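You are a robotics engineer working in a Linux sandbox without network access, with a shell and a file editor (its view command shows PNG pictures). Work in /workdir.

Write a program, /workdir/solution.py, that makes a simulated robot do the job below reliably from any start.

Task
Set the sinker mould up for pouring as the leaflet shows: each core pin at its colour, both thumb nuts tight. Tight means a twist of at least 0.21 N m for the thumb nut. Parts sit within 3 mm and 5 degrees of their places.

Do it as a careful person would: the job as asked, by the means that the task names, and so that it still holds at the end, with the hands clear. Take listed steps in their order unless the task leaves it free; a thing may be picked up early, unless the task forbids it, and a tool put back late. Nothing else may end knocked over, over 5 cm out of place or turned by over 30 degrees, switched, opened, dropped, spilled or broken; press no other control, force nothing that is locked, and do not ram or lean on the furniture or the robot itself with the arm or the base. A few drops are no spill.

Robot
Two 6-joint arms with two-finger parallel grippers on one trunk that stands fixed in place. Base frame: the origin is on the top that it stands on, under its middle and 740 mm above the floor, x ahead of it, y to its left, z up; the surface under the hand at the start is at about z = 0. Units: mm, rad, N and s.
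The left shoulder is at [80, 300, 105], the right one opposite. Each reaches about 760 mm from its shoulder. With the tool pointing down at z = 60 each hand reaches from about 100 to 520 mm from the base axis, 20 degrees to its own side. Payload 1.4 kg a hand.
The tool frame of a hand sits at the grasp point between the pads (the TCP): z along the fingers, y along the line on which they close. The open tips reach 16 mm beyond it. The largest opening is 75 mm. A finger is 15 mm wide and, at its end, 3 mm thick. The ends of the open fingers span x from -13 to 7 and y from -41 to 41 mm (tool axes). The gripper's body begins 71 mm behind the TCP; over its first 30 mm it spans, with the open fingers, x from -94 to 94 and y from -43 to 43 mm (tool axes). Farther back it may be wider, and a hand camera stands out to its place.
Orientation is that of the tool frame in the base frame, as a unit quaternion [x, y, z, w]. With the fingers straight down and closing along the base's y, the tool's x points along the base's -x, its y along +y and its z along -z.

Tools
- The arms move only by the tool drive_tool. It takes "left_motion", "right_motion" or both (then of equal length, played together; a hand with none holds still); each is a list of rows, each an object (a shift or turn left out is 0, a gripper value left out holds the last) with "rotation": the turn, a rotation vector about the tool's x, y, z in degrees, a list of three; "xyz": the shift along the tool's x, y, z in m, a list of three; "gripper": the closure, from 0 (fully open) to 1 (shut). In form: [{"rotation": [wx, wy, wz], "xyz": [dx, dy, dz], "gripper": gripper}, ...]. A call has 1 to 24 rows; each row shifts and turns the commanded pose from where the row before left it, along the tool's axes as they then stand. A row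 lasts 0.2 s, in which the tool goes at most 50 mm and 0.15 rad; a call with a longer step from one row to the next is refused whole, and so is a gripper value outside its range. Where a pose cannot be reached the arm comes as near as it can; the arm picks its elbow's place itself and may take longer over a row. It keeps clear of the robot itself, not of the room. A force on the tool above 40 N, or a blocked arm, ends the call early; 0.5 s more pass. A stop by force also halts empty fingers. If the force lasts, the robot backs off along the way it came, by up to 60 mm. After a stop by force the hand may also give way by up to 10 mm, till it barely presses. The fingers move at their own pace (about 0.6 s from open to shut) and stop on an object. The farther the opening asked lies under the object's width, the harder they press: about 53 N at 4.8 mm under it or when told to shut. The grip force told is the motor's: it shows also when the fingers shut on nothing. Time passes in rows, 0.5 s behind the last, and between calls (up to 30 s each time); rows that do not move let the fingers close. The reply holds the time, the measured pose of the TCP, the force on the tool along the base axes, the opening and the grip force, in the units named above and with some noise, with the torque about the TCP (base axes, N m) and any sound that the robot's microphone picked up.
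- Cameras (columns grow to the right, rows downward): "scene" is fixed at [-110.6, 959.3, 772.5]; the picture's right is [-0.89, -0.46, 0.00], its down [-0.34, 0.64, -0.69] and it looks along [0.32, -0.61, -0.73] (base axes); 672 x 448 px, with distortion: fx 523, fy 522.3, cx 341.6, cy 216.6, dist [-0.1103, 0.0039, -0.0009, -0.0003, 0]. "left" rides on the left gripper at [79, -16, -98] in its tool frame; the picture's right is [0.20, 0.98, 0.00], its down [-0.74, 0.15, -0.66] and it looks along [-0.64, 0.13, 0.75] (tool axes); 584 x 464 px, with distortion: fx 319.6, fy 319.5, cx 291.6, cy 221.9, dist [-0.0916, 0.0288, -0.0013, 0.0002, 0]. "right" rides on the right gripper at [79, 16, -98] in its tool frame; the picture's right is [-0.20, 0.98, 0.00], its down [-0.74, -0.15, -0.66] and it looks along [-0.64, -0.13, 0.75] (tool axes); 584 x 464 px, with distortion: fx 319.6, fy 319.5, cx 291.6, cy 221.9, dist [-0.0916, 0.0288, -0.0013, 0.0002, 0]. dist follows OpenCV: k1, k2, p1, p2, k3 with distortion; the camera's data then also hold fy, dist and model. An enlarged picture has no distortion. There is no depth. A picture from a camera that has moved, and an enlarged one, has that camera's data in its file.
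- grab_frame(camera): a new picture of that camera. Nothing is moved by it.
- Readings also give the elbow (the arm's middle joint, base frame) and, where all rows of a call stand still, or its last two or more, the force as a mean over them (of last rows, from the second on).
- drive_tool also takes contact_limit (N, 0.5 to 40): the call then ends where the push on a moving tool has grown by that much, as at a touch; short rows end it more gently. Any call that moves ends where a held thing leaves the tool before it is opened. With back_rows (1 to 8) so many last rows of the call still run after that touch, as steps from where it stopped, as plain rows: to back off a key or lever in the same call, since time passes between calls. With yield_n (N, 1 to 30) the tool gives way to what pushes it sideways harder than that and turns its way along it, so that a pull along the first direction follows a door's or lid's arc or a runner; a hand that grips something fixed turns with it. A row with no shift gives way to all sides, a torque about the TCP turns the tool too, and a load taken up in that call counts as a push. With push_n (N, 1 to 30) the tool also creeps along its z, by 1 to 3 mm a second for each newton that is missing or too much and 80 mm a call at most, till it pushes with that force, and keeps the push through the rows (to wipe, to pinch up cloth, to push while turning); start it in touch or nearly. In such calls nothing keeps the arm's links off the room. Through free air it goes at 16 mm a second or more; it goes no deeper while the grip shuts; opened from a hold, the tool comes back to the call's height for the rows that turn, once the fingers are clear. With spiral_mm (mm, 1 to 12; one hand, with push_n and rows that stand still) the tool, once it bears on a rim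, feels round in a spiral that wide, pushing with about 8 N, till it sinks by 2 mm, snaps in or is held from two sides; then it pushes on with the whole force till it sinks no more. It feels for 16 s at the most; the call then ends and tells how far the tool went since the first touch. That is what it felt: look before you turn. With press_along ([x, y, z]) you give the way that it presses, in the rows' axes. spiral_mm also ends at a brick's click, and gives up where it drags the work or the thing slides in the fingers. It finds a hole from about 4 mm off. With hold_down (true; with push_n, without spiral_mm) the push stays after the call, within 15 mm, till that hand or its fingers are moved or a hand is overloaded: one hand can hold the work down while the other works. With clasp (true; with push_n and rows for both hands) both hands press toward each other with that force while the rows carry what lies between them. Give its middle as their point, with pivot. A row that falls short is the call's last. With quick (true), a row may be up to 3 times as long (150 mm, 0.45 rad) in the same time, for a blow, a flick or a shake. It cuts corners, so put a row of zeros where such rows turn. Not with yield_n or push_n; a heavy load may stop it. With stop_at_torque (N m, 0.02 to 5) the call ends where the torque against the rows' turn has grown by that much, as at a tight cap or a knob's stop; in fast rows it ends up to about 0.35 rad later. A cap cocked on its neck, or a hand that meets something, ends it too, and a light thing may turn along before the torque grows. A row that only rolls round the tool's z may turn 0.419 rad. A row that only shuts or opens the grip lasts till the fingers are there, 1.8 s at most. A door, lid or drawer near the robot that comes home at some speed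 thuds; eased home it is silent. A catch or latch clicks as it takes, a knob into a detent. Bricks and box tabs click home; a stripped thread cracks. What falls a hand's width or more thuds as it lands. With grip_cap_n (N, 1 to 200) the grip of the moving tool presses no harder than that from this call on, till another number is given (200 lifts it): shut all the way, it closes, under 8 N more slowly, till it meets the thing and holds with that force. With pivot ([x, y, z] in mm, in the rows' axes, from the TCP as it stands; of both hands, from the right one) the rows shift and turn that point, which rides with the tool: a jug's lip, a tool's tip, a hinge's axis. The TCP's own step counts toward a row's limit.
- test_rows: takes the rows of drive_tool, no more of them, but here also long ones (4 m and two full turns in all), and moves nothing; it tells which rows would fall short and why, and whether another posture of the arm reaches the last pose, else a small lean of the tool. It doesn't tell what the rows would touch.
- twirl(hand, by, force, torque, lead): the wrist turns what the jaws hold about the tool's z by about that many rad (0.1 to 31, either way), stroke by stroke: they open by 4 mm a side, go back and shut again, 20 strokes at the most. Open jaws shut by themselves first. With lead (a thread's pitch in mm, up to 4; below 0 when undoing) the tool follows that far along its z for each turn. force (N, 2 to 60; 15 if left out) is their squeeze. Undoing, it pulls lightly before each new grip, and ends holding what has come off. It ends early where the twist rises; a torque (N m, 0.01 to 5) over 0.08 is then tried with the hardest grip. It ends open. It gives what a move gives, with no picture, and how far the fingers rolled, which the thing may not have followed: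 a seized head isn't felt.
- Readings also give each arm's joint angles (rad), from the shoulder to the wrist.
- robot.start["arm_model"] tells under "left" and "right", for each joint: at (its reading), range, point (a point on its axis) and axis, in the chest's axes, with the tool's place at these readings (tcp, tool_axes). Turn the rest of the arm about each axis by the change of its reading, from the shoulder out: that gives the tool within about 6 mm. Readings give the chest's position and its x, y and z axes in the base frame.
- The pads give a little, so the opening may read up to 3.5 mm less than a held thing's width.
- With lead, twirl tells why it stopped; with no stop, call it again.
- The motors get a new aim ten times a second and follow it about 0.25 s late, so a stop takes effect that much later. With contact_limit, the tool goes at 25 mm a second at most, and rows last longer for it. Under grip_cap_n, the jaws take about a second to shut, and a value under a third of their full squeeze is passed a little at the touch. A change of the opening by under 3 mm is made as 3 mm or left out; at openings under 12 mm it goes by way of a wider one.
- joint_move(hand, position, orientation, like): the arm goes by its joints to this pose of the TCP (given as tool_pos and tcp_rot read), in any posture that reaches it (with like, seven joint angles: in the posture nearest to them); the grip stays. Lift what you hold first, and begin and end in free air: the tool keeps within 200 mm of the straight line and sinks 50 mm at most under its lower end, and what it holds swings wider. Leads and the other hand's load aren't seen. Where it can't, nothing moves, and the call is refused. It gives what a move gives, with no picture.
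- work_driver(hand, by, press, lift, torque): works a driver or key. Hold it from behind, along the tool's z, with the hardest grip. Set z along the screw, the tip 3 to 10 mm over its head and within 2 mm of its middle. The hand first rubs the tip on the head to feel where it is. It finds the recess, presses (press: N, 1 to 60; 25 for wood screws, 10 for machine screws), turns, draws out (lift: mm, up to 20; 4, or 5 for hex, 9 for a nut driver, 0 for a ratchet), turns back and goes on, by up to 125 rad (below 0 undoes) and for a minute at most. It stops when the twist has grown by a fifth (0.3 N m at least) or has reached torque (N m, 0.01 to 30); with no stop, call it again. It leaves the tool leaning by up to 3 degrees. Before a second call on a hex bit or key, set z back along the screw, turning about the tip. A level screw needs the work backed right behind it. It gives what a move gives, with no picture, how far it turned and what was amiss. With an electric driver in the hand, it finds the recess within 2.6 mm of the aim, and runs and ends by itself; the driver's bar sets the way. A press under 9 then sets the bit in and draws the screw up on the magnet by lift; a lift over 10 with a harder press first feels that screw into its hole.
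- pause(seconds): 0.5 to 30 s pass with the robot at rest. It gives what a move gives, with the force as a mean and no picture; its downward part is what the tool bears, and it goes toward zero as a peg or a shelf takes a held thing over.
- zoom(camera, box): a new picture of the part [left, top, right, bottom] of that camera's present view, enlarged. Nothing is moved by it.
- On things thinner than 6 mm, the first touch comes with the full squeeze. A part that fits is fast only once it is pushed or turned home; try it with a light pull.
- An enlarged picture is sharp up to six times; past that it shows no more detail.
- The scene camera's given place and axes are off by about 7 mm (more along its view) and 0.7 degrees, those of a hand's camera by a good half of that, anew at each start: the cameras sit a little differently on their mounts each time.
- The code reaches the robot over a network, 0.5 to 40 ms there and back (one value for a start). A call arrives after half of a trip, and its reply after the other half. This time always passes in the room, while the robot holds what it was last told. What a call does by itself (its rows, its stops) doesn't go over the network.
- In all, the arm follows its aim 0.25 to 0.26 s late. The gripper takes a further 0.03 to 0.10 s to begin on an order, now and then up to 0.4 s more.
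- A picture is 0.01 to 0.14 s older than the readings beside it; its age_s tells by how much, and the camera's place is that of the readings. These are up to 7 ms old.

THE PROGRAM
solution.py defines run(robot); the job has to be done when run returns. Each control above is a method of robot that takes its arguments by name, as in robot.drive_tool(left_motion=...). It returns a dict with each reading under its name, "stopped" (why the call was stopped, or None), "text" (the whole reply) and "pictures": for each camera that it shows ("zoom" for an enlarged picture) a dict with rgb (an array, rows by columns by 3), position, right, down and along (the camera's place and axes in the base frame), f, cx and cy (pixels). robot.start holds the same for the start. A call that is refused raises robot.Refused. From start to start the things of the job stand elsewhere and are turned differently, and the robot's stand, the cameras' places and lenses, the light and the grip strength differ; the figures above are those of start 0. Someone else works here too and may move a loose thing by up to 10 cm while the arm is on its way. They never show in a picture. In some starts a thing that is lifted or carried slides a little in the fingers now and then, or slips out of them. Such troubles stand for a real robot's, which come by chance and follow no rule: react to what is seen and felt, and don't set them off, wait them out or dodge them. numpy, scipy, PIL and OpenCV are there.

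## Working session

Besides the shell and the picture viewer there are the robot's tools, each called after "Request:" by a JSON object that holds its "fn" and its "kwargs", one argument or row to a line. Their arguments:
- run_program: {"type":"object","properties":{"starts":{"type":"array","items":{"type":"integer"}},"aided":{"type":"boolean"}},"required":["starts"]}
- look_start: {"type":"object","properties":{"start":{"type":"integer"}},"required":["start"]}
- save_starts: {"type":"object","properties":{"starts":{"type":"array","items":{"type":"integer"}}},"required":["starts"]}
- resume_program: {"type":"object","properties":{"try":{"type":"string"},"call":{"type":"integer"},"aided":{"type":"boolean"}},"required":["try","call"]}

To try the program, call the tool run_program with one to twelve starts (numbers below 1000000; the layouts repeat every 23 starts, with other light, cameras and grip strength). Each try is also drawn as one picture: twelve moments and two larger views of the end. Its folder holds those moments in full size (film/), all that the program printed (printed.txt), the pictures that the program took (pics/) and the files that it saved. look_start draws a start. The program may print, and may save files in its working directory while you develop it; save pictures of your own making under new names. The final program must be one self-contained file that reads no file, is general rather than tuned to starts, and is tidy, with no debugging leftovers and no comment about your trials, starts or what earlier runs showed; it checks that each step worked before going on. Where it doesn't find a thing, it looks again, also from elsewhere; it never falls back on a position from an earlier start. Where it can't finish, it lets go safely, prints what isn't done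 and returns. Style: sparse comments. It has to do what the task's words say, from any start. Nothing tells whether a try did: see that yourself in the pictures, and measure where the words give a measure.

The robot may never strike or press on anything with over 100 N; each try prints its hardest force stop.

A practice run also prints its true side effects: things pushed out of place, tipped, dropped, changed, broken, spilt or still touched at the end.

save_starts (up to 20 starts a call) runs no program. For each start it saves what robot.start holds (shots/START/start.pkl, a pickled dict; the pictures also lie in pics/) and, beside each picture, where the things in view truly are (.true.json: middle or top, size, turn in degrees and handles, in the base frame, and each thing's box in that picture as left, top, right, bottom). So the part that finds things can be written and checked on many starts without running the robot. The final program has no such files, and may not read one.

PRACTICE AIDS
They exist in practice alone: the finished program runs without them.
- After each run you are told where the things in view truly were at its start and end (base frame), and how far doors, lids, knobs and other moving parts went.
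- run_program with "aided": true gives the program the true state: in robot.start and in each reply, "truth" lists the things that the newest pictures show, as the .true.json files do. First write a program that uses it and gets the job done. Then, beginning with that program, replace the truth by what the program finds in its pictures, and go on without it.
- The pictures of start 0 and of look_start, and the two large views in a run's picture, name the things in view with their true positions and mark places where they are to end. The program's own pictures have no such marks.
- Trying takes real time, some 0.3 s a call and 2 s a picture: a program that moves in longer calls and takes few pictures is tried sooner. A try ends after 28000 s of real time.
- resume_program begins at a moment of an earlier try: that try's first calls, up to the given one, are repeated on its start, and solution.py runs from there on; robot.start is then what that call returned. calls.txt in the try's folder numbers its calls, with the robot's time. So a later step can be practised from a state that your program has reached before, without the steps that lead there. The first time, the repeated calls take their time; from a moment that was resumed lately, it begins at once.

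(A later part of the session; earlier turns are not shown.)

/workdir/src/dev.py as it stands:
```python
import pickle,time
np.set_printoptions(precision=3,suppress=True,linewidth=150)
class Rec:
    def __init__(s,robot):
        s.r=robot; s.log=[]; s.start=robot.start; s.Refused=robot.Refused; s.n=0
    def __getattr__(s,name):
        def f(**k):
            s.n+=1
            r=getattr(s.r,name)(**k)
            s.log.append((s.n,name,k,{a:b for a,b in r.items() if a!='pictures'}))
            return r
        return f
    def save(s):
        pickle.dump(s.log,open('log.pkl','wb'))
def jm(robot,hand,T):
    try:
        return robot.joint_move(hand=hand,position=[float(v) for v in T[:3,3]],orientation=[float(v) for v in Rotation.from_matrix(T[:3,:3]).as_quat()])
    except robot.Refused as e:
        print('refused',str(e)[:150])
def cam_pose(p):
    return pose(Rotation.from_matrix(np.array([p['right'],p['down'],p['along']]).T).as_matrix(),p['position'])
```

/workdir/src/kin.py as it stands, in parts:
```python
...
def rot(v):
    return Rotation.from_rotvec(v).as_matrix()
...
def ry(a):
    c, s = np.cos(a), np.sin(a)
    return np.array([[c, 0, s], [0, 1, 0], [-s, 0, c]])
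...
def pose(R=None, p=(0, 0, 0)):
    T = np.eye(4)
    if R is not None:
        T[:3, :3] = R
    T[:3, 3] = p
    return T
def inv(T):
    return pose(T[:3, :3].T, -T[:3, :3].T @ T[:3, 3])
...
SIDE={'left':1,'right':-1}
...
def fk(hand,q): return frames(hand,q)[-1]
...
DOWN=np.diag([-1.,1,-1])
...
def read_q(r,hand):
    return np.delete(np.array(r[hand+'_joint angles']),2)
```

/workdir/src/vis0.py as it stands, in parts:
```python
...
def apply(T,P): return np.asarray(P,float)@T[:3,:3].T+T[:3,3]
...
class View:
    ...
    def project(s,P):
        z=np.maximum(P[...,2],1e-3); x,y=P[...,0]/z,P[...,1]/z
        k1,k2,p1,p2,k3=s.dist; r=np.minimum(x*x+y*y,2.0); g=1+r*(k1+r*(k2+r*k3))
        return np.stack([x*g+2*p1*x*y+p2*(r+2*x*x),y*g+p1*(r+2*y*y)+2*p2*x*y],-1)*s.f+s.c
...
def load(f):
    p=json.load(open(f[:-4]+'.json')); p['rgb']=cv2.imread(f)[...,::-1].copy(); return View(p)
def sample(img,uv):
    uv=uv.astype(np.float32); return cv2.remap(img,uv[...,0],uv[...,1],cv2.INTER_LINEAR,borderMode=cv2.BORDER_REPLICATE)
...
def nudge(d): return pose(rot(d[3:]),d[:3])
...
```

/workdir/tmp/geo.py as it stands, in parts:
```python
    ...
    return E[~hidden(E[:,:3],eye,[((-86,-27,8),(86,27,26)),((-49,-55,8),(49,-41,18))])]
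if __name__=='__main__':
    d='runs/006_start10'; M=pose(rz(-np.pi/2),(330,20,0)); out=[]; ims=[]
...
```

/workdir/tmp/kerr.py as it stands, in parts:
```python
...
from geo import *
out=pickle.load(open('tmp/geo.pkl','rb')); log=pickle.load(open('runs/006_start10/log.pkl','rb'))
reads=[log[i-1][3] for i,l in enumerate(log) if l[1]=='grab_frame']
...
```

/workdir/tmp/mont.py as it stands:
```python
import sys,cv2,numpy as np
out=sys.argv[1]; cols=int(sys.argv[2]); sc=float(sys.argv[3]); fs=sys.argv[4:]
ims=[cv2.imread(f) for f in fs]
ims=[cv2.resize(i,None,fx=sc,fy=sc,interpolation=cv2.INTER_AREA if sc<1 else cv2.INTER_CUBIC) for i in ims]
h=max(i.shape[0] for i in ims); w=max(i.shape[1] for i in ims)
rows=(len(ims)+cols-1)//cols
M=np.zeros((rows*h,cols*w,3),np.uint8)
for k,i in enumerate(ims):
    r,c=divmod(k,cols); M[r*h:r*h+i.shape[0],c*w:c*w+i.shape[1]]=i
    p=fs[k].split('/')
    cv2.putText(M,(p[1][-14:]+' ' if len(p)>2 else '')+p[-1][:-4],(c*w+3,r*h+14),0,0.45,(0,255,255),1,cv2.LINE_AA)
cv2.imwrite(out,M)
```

```bash
cd /workdir; d=$(ls -d runs/* | tail -1); cat $d/o.txt; python3 tmp/mont.py tmp/m.png 4 0.85 $(ls $d/pics/*_zoom.png | sed -n '1p;3p;5p;7p')
```

```text
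jm 2.0 [0.6 0.7 3.7] [-0.3 -0.2 -0.5  0.5 -0.2  0.3] [4.5, -2.0, 0.8]  
[0, 0, 0] 1 0  2.7 [0.2 0.9 2.9] [-0.3 -0.2 -0.3  0.5 -0.2  0.3] [0.0, 0.3, 0.3] [1.38, -0.48, 0.79] 
[0, 0, 0] 8 0  4.8 [0.1 0.8 2.9] [-0.3 -0.2 -0.3  0.5 -0.2  0.3] [0.5, -0.1, 0.5] [0.63, 0.01, 0.76] 
[30, 0, 0] 2 0  5.7 [-0.2 -1.2  1.9] [ 0.1 -0.3  0.2 -0.1 -0.2  0.2] [-5.8, 2.6, -1.6]  
[0, 0, 0] 1 0  6.4 [ 0.  -1.4  2. ] [ 0.1 -0.4  0.2 -0.1 -0.1  0.2] [-3.5, 0.8, -1.8] [-3.65, 1.23, -1.27] 
[-30, 0, 0] 2 0  7.3 [ 0.6  1.3 -0.8] [-0.2  0.5 -0.5  0.5 -0.2 -0.3] [5.0, -3.0, 2.1]  
[0, 0, 0] 1 3  8.7 [ 0.3  1.5 -1. ] [-0.3  0.5 -0.5  0.5 -0.2 -0.3] [2.5, -1.7, 0.9] [2.69, -1.47, 0.93] 
[0, 0, -30] 2 0  9.6 [ 1.  -0.5  1. ] [-0.1  0.2 -0.7  0.3 -0.2 -0.1] [0.7, 0.7, 0.9]  
[0, 0, 30] 2 0  10.5 [-1.3  0.5 -3.3] [-0.1  0.2  0.5 -0.3 -0.2 -0.1] [-0.3, 1.0, -1.2]  
[0, 0, -30] 6 0  12.2 [0.3 0.2 2.6] [-0.1 -0.1 -0.5  0.4 -0.2 -0.1] [0.7, -0.8, 0.7]  
[0, 0, 30] 6 3  14.5 [ 0.3 -0.3 -1.7] [-0.1  0.2  0.1 -0.2 -0.2 -0.1] [-1.3, 0.8, -0.9] [-1.49, 0.82, -1.41] 
[0, -30, 0] 2 0  15.4 [0.5 0.6 0. ] [-0.1 -0.2  0.5 -0.4 -0.2 -0.2] [-4.9, 4.5, -1.9]  
[0, 30, 0] 2 3  17.0 [-0.7 -0.4 -1.2] [ 0.   0.5 -0.4  0.5 -0.2  0.1] [1.9, -1.3, -0.2] [2.14, -1.69, 0.63] 
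[0.7, 0, 0] 1 0  17.7 [-1.4 -0.3 -1.2] [ 0.1  0.3 -0.1  0.4 -0.2  0.1] [1.8, -1.6, 0.3]  
[0.7, 0, 0] 1 0  18.4 [-2.   0.  -1.2] [ 0.   0.1  0.1  0.3 -0.2  0.2] [0.6, -1.0, -0.3]  
[0.7, 0, 0] 1 0  19.1 [-2.5  0.1 -1.1] [ 0.  -0.1  0.4  0.2 -0.2  0.1] [-1.1, -0.7, -1.0]  
[0.7, 0, 0] 1 0  19.8 [-3.1  0.1 -1. ] [ 0.1 -0.2  0.7  0.  -0.2  0.2] [-1.0, 0.2, -1.2]  
[-0.7, 0, 0] 1 0  20.6 [-2.4  0.1 -1. ] [ 0.  -0.1  0.4  0.2 -0.2  0.1] [-1.4, -0.8, -0.5]  
[-0.7, 0, 0] 1 0  21.3 [-1.6  0.2 -0.7] [ 0.   0.1  0.1  0.3 -0.2  0.1] [-0.1, -1.0, 0.3]  
[-0.7, 0, 0] 1 0  22.0 [-0.9  0.2 -0.7] [-0.   0.3 -0.2  0.4 -0.2  0. ] [0.8, -0.6, 0.4]  
[-0.7, 0, 0] 1 0  22.7 [-0.2 -0.2 -1.5] [ 0.   0.4 -0.3  0.2 -0.2 -0. ] [0.3, -1.1, 0.4]  
grip 23.8 [-0.8  0.2 -2. ] [-0.1  0.3  0.2  0.  -0.2 -0. ] [2.5, -0.7, 0.3] [2.52, -1.77, 0.61] 
grip 24.8 [-0.9  0.2 -2. ] [-0.1  0.3  0.2  0.  -0.2 -0. ] [0.6, -0.7, 0.1] [-0.53, -0.42, -0.48] 
[0, 0, -35] 3 0  25.9 [-1.1 -0.2 -1. ] [ 0.  -0.1  0.5 -0.3 -0.2  0.1] [1.2, -1.2, 0.5]  
[0, 0, -4] 1 2  27.0 [-0.3 -0.3  1.1] [-0.1 -0.3  0.3 -0.2 -0.2  0.1] [-0.3, -0.3, -0.1] [0.68, -0.68, 1.05] 
[0, 0, -4] 1 2  28.1 [-0.5 -0.5  1.1] [ 0.  -0.4  0.4 -0.3 -0.2  0.1] [0.1, -0.1, 0.8] [1.17, -0.97, 0.7] 
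[0, 0, -4] 1 2  29.2 [ 0.  -0.3  1.6] [ 0.  -0.4  0.2 -0.1 -0.2  0.1] [0.9, 0.0, 0.7] [0.78, -1.0, 0.89] 
[0, 0, -4] 1 2  30.3 [-0.9 -0.1  2.3] [ 0.  -0.6  0.3 -0.1 -0.2  0.1] [-0.6, -0.3, -0.6] [-1.76, 0.47, 0.48] 
[0, 0, -4] 1 2  31.4 [ 0.5 -0.6  3.2] [ 0.  -0.5  0.   0.  -0.2  0.1] [0.1, -0.8, -0.5] [0.31, -0.75, 0.85] 
[0, 0, -4] 1 2  32.6 [ 0.3 -1.   5.6] [ 0.  -0.7 -0.3  0.5 -0.2  0.1] [-0.2, -0.1, 1.6] [-1.77, 0.54, 2.66] 
[0, 0, -4] 1 2  33.7 [ 0.5 -1.1  9.4] [ 0.  -0.9 -0.8  1.1 -0.2  0.1] [1.5, -1.4, 3.9] [0.98, -1.13, 4.78] 
[0, 0, -4] 1 2  34.8 [ 0.5 -1.5 13.2] [ 0.  -1.1 -1.4  1.8 -0.2  0.1] [2.7, -1.1, 5.9] [2.78, -1.87, 7.25] 
[0, 0, 32] 3 0  35.9 [-1.8  0.5 -4.4] [ 0.   0.2  0.8 -0.6 -0.2  0.1] [-0.6, 0.0, -0.5]  
[0, 0, -30] 10 0 {'contact_limit': 4} 36.9 [-1.6  0.  25. ] [ 0.  -1.2 -3.8  5.2 -0.2  0.1] [-3.6, 1.2, -0.5]  stopped in row 2 (left hand): the force on the tool changed by as much as was asked; the commanded pose now lies on the row's line, as far along as the tool got
clock: 36.9
left_tool_pos: [398.4, 100.0, 30.0]
left_tcp_rot: [0.247, 0.969, -0.001, -0.003]
left_wr ['stopped', 'text', 'clock', 'chest position', 'chest axes', 'pictures']
[0, 0, 0] 3 0  38.0 [-1.2 -0.5 25. ] [ 0.1 -1.2 -3.8  5.2 -0.2  0.1] [-0.4, 0.4, 0.8] [-1.08, 0.53, -0.31] 
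[0, 0, 20] 3 0  39.1 [-0.3 -0.3 23.1] [ 0.  -0.3 -4.7  5.4 -0.2 -0. ] [-0.1, 0.4, -1.4]  
[0, 0, 0] 3 0  40.3 [-0.1 -0.2 23.2] [-0.1 -0.3 -4.7  5.4 -0.2 -0. ] [-0.8, 0.2, -0.6] [0.49, -0.21, -0.54] 
jm 41.0 [ 0.5 -0.8  2.9] [ 0.   0.2 -1.   0.7 -0.2 -0. ] [2.3, -0.9, 1.1]  
[0, 0, 0] 10 0 {'push_n': 6} 43.5 [  0.2  -1.1 -18.5] [ 0.   0.8  2.9 -3.9 -0.2 -0. ] [3.5, -1.6, 6.0] [1.21, -1.16, 3.16] 
[('stopped', None), ('clock', 43.5), ("left joints allow a turn about the tool's z of", [2.094, -2.094]), ('chest position', [-0.1, 0.2, 105.2]), ('chest axes', [[1.0, 0.0, 0.0001], [0.0, 1.0, 0.0], [-0.0001, 0.0, 1.0]]), ('pictures', {})]
[0, 0, 0] 3 0  44.7 [  0.2  -1.1 -18.4] [ 0.   0.7  2.9 -3.9 -0.2 -0. ] [2.8, -1.9, 5.7] [2.59, -1.75, 5.29] 
[0, 0, 20] 3 0  45.8 [ -0.9  -0.8 -30. ] [ 0.1  1.1  5.1 -5.9 -0.2 -0. ] [-5.1, 3.4, -1.7]  
[0, 0, 0] 3 0  46.9 [ -0.1  -0.4 -29.6] [ 0.   1.1  5.  -5.9 -0.2 -0. ] [-1.6, 0.4, -1.0] [-1.64, 0.88, -0.54] 
```

View /workdir/tmp/m.png

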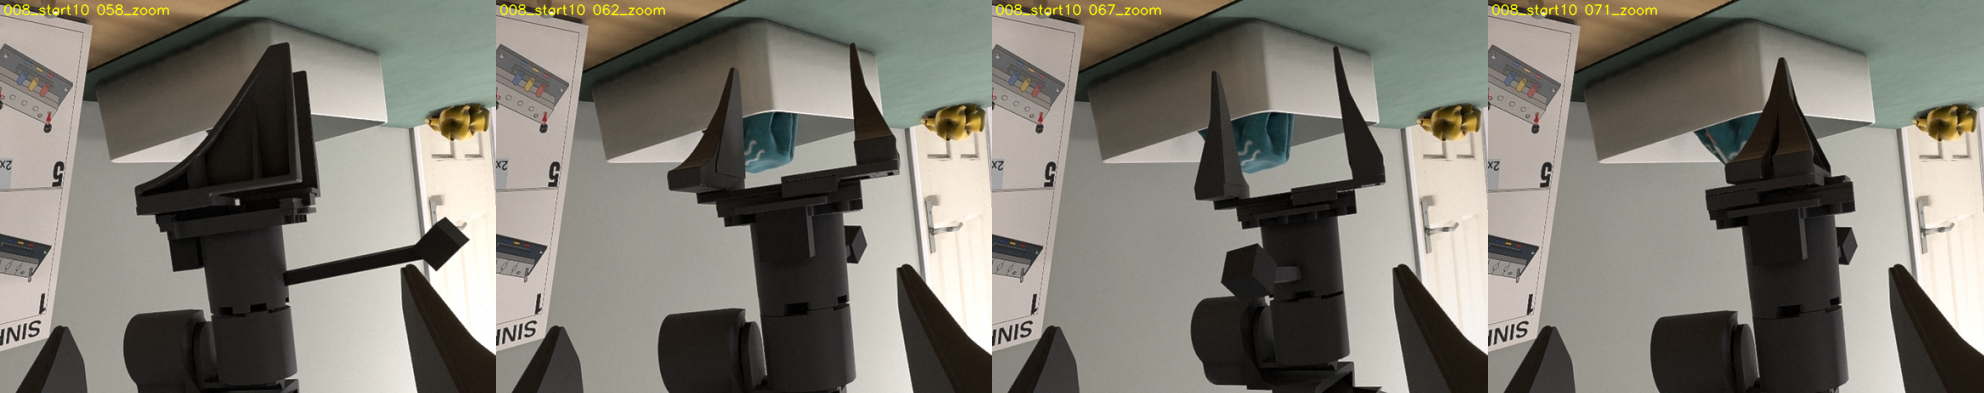

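```bash
cd /workdir
cat > tmp/meas.py <<'E'
import sys; sys.path.insert(0,'tmp')
from geo import *
CAL={'left':([-1.54,.03,.19,2.19,.09,2.88],[4.98,.68,-1.27,-.07,-.06,-.19],[2.51,3.46,.2,.42,-.55,.1],[-34.35,-27.96,74.72]),'right':([1.47,.3,-.65,.76,2.58,1.29],[4.31,.66,-2.56,.23,.02,.07],[3.19,3.61,1.29,-.62,-.17,.09],[-29.49,-36.23,96.83])}
dg=lambda a:np.r_[a[:3],np.radians(a[3:])]
def tool(h,r):
    o,c,b,_=CAL[h]; B=pose(None,(60,300*SIDE[h],0)); return B@nudge(dg(b))@inv(B)@fk(h,read_q(r,h)+np.radians(o)-np.radians([0,-.25,-.55,0,0,0] if h=='left' else [0,-.05,-.1,0,0,0]))
def cam(h,r): return tool(h,r)@nudge(dg(CAL[h][1]))@pose(rot(np.radians(CAL[h][3])),(78.56,-16.3*SIDE[h],-97.8))
def ortho(v,T,us,vs,k,grid=20):
    U,W=np.meshgrid(np.arange(us[0],us[1],1/k),np.arange(vs[0],vs[1],1/k))
    im=sample(v.rgb[...,::-1].copy(),v.project(apply(T,np.dstack([U,W,0*U])))); im=(255*(im/255.)**.6).astype(np.uint8)
    for u in range(int(np.ceil(us[0]/grid))*grid,us[1],grid):
        x=int((u-us[0])*k); im[::3,x]=(0,255,0); cv2.putText(im,str(u),(x,10),0,.35,(0,255,255))
    for u in range(int(np.ceil(vs[0]/grid))*grid,vs[1],grid):
        x=int((u-vs[0])*k); im[x,::3]=(0,255,0); cv2.putText(im,str(u),(0,x),0,.35,(0,255,255))
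    return im
if __name__=='__main__':
    d='runs/008_start10'; log=pickle.load(open(d+'/log.pkl','rb')); fs=sorted(glob.glob(d+'/pics/*zoom.png'))[::2]
    rs=[log[i-1][3] for i,l in enumerate(log) if l[1]=='zoom' and l[2]['camera']=='right']; ims=[]
    XZ=np.array([[1,0,0],[0,0,1],[0,-1,0]]).T; YZ=np.array([[0,1,0],[0,0,1],[1,0,0]]).T
    for i,P in((0,pose(XZ,(0,-40,0))),(0,pose(XZ)),(2,pose(YZ,(7,0,0)))):
        ims.append(ortho(load(fs[i]),inv(cam('right',rs[i]))@tool('left',rs[i])@P,(-130,120) if i==0 else(-100,100),(-210,40),2.8))
    cv2.imwrite('tmp/m.png',np.hstack(ims))
E
python3 tmp/meas.py; python3 - <<'E'
import cv2,numpy as np
im=cv2.imread('/workdir/runs/004_start3/pics/009_zoom.png')
src=np.float32([(1536-1344,1032-896),(1793-1344,1173-896),(1722-1344,1287-896),(1473-1344,1145-896)])
k=6; dst=np.float32([(-100,35),(100,35),(100,-75),(-100,-75)])*[k,-k]+[110*k,45*k]
o=cv2.warpPerspective(im,cv2.getPerspectiveTransform(src,np.float32(dst)),(220*k,130*k),flags=cv2.INTER_CUBIC); o=(255*(o/255.)**.5).astype(np.uint8)
for y in range(-70,41,10): o[(45-y)*k,::4]=(0,255,0); cv2.putText(o,str(y),(0,(45-y)*k),0,.4,(0,255,255))
d='/workdir/runs/007_start10/pics/'
n=np.vstack([cv2.resize(cv2.imread(d+f'{i}_zoom.png'),(491,390)) for i in('015','019')])
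cv2.imwrite('/workdir/tmp/m2.png',np.hstack([o,(255*(n/255.)**.7).astype(np.uint8)]))
E
```

```text
(no output)
```

View /workdir/tmp/m.png

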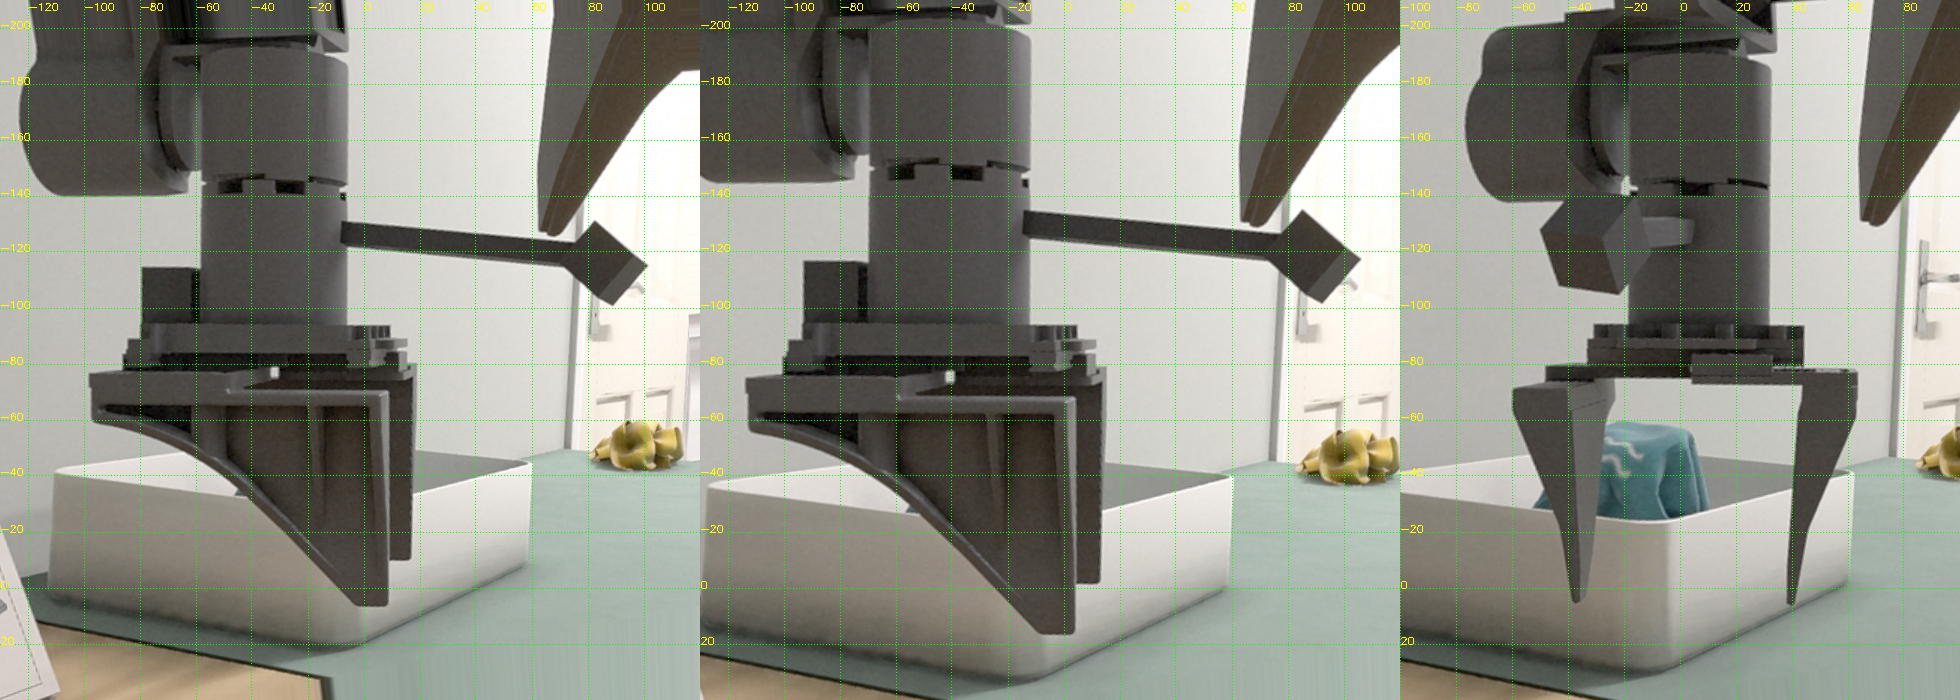

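View /workdir/tmp/m2.png

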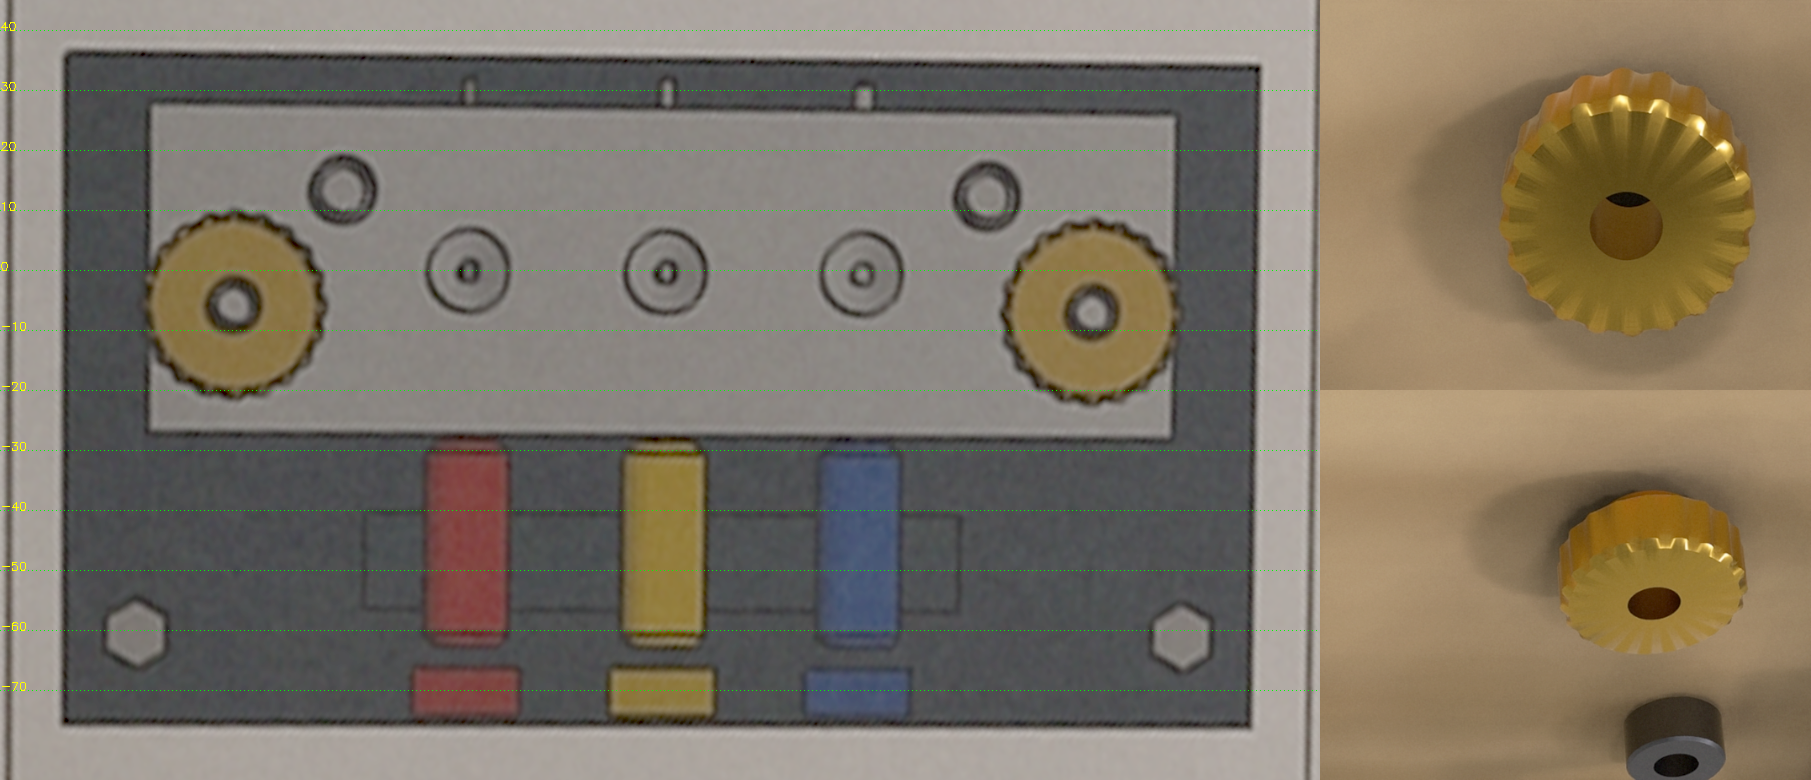

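```bash
cd /workdir
cat > tmp/t.py <<'E'
import sys; sys.path.insert(0,'tmp')
from meas import *
log=pickle.load(open('runs/008_start10/log.pkl','rb'))
print(sorted(round(tool('left',l[3])[2,3],1) for l in log if 'left_tool_pos' in l[3])[:7])
E
python3 tmp/t.py
cat src/kin.py src/dev.py > solution.py; cat >> solution.py <<'E'
def run(robot):
    robot=Rec(robot)
    for h in SIDE:
        jm(robot,h,pose(ry(-0.7)@DOWN,(390,300*SIDE[h],280)))
        jm(robot,h,fk(h,[-1.6,-.7,1.75,1.3,np.pi/2,0]))
    p=robot.grab_frame(camera='scene')['pictures']['scene']; C=inv(cam_pose(p))
    P=np.array([(x,y,0) for x in range(-20,580,20) for y in range(-300,760,20)])@C[:3,:3].T+C[:3,3]
    n=P[:,:2]/P[:,2:]; uv=n*(1+p['dist'][0]*(n*n).sum(1,keepdims=True))*p['f']+[p['cx'],p['cy']]
    k=min(6,np.median(P[:,2])/p['f']/.55); w,h=672/k,448/k
    for u in np.linspace(0,672-w,int(np.ceil((k-1)/.87))+1):
        for v in np.linspace(0,448-h,int(np.ceil((k-1)/.82))+1):
            if ((uv>[u+w*.07,v+h*.09])&(uv<[u+w*.93,v+h*.91])).all(1).sum()>6: robot.zoom(camera='scene',box=[int(u),int(v),int(u+w),int(v+h)])
    robot.save()
E
```

```text
[np.float64(16.0), np.float64(16.1), np.float64(16.1), np.float64(16.5), np.float64(16.8), np.float64(17.5), np.float64(21.0)]
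```

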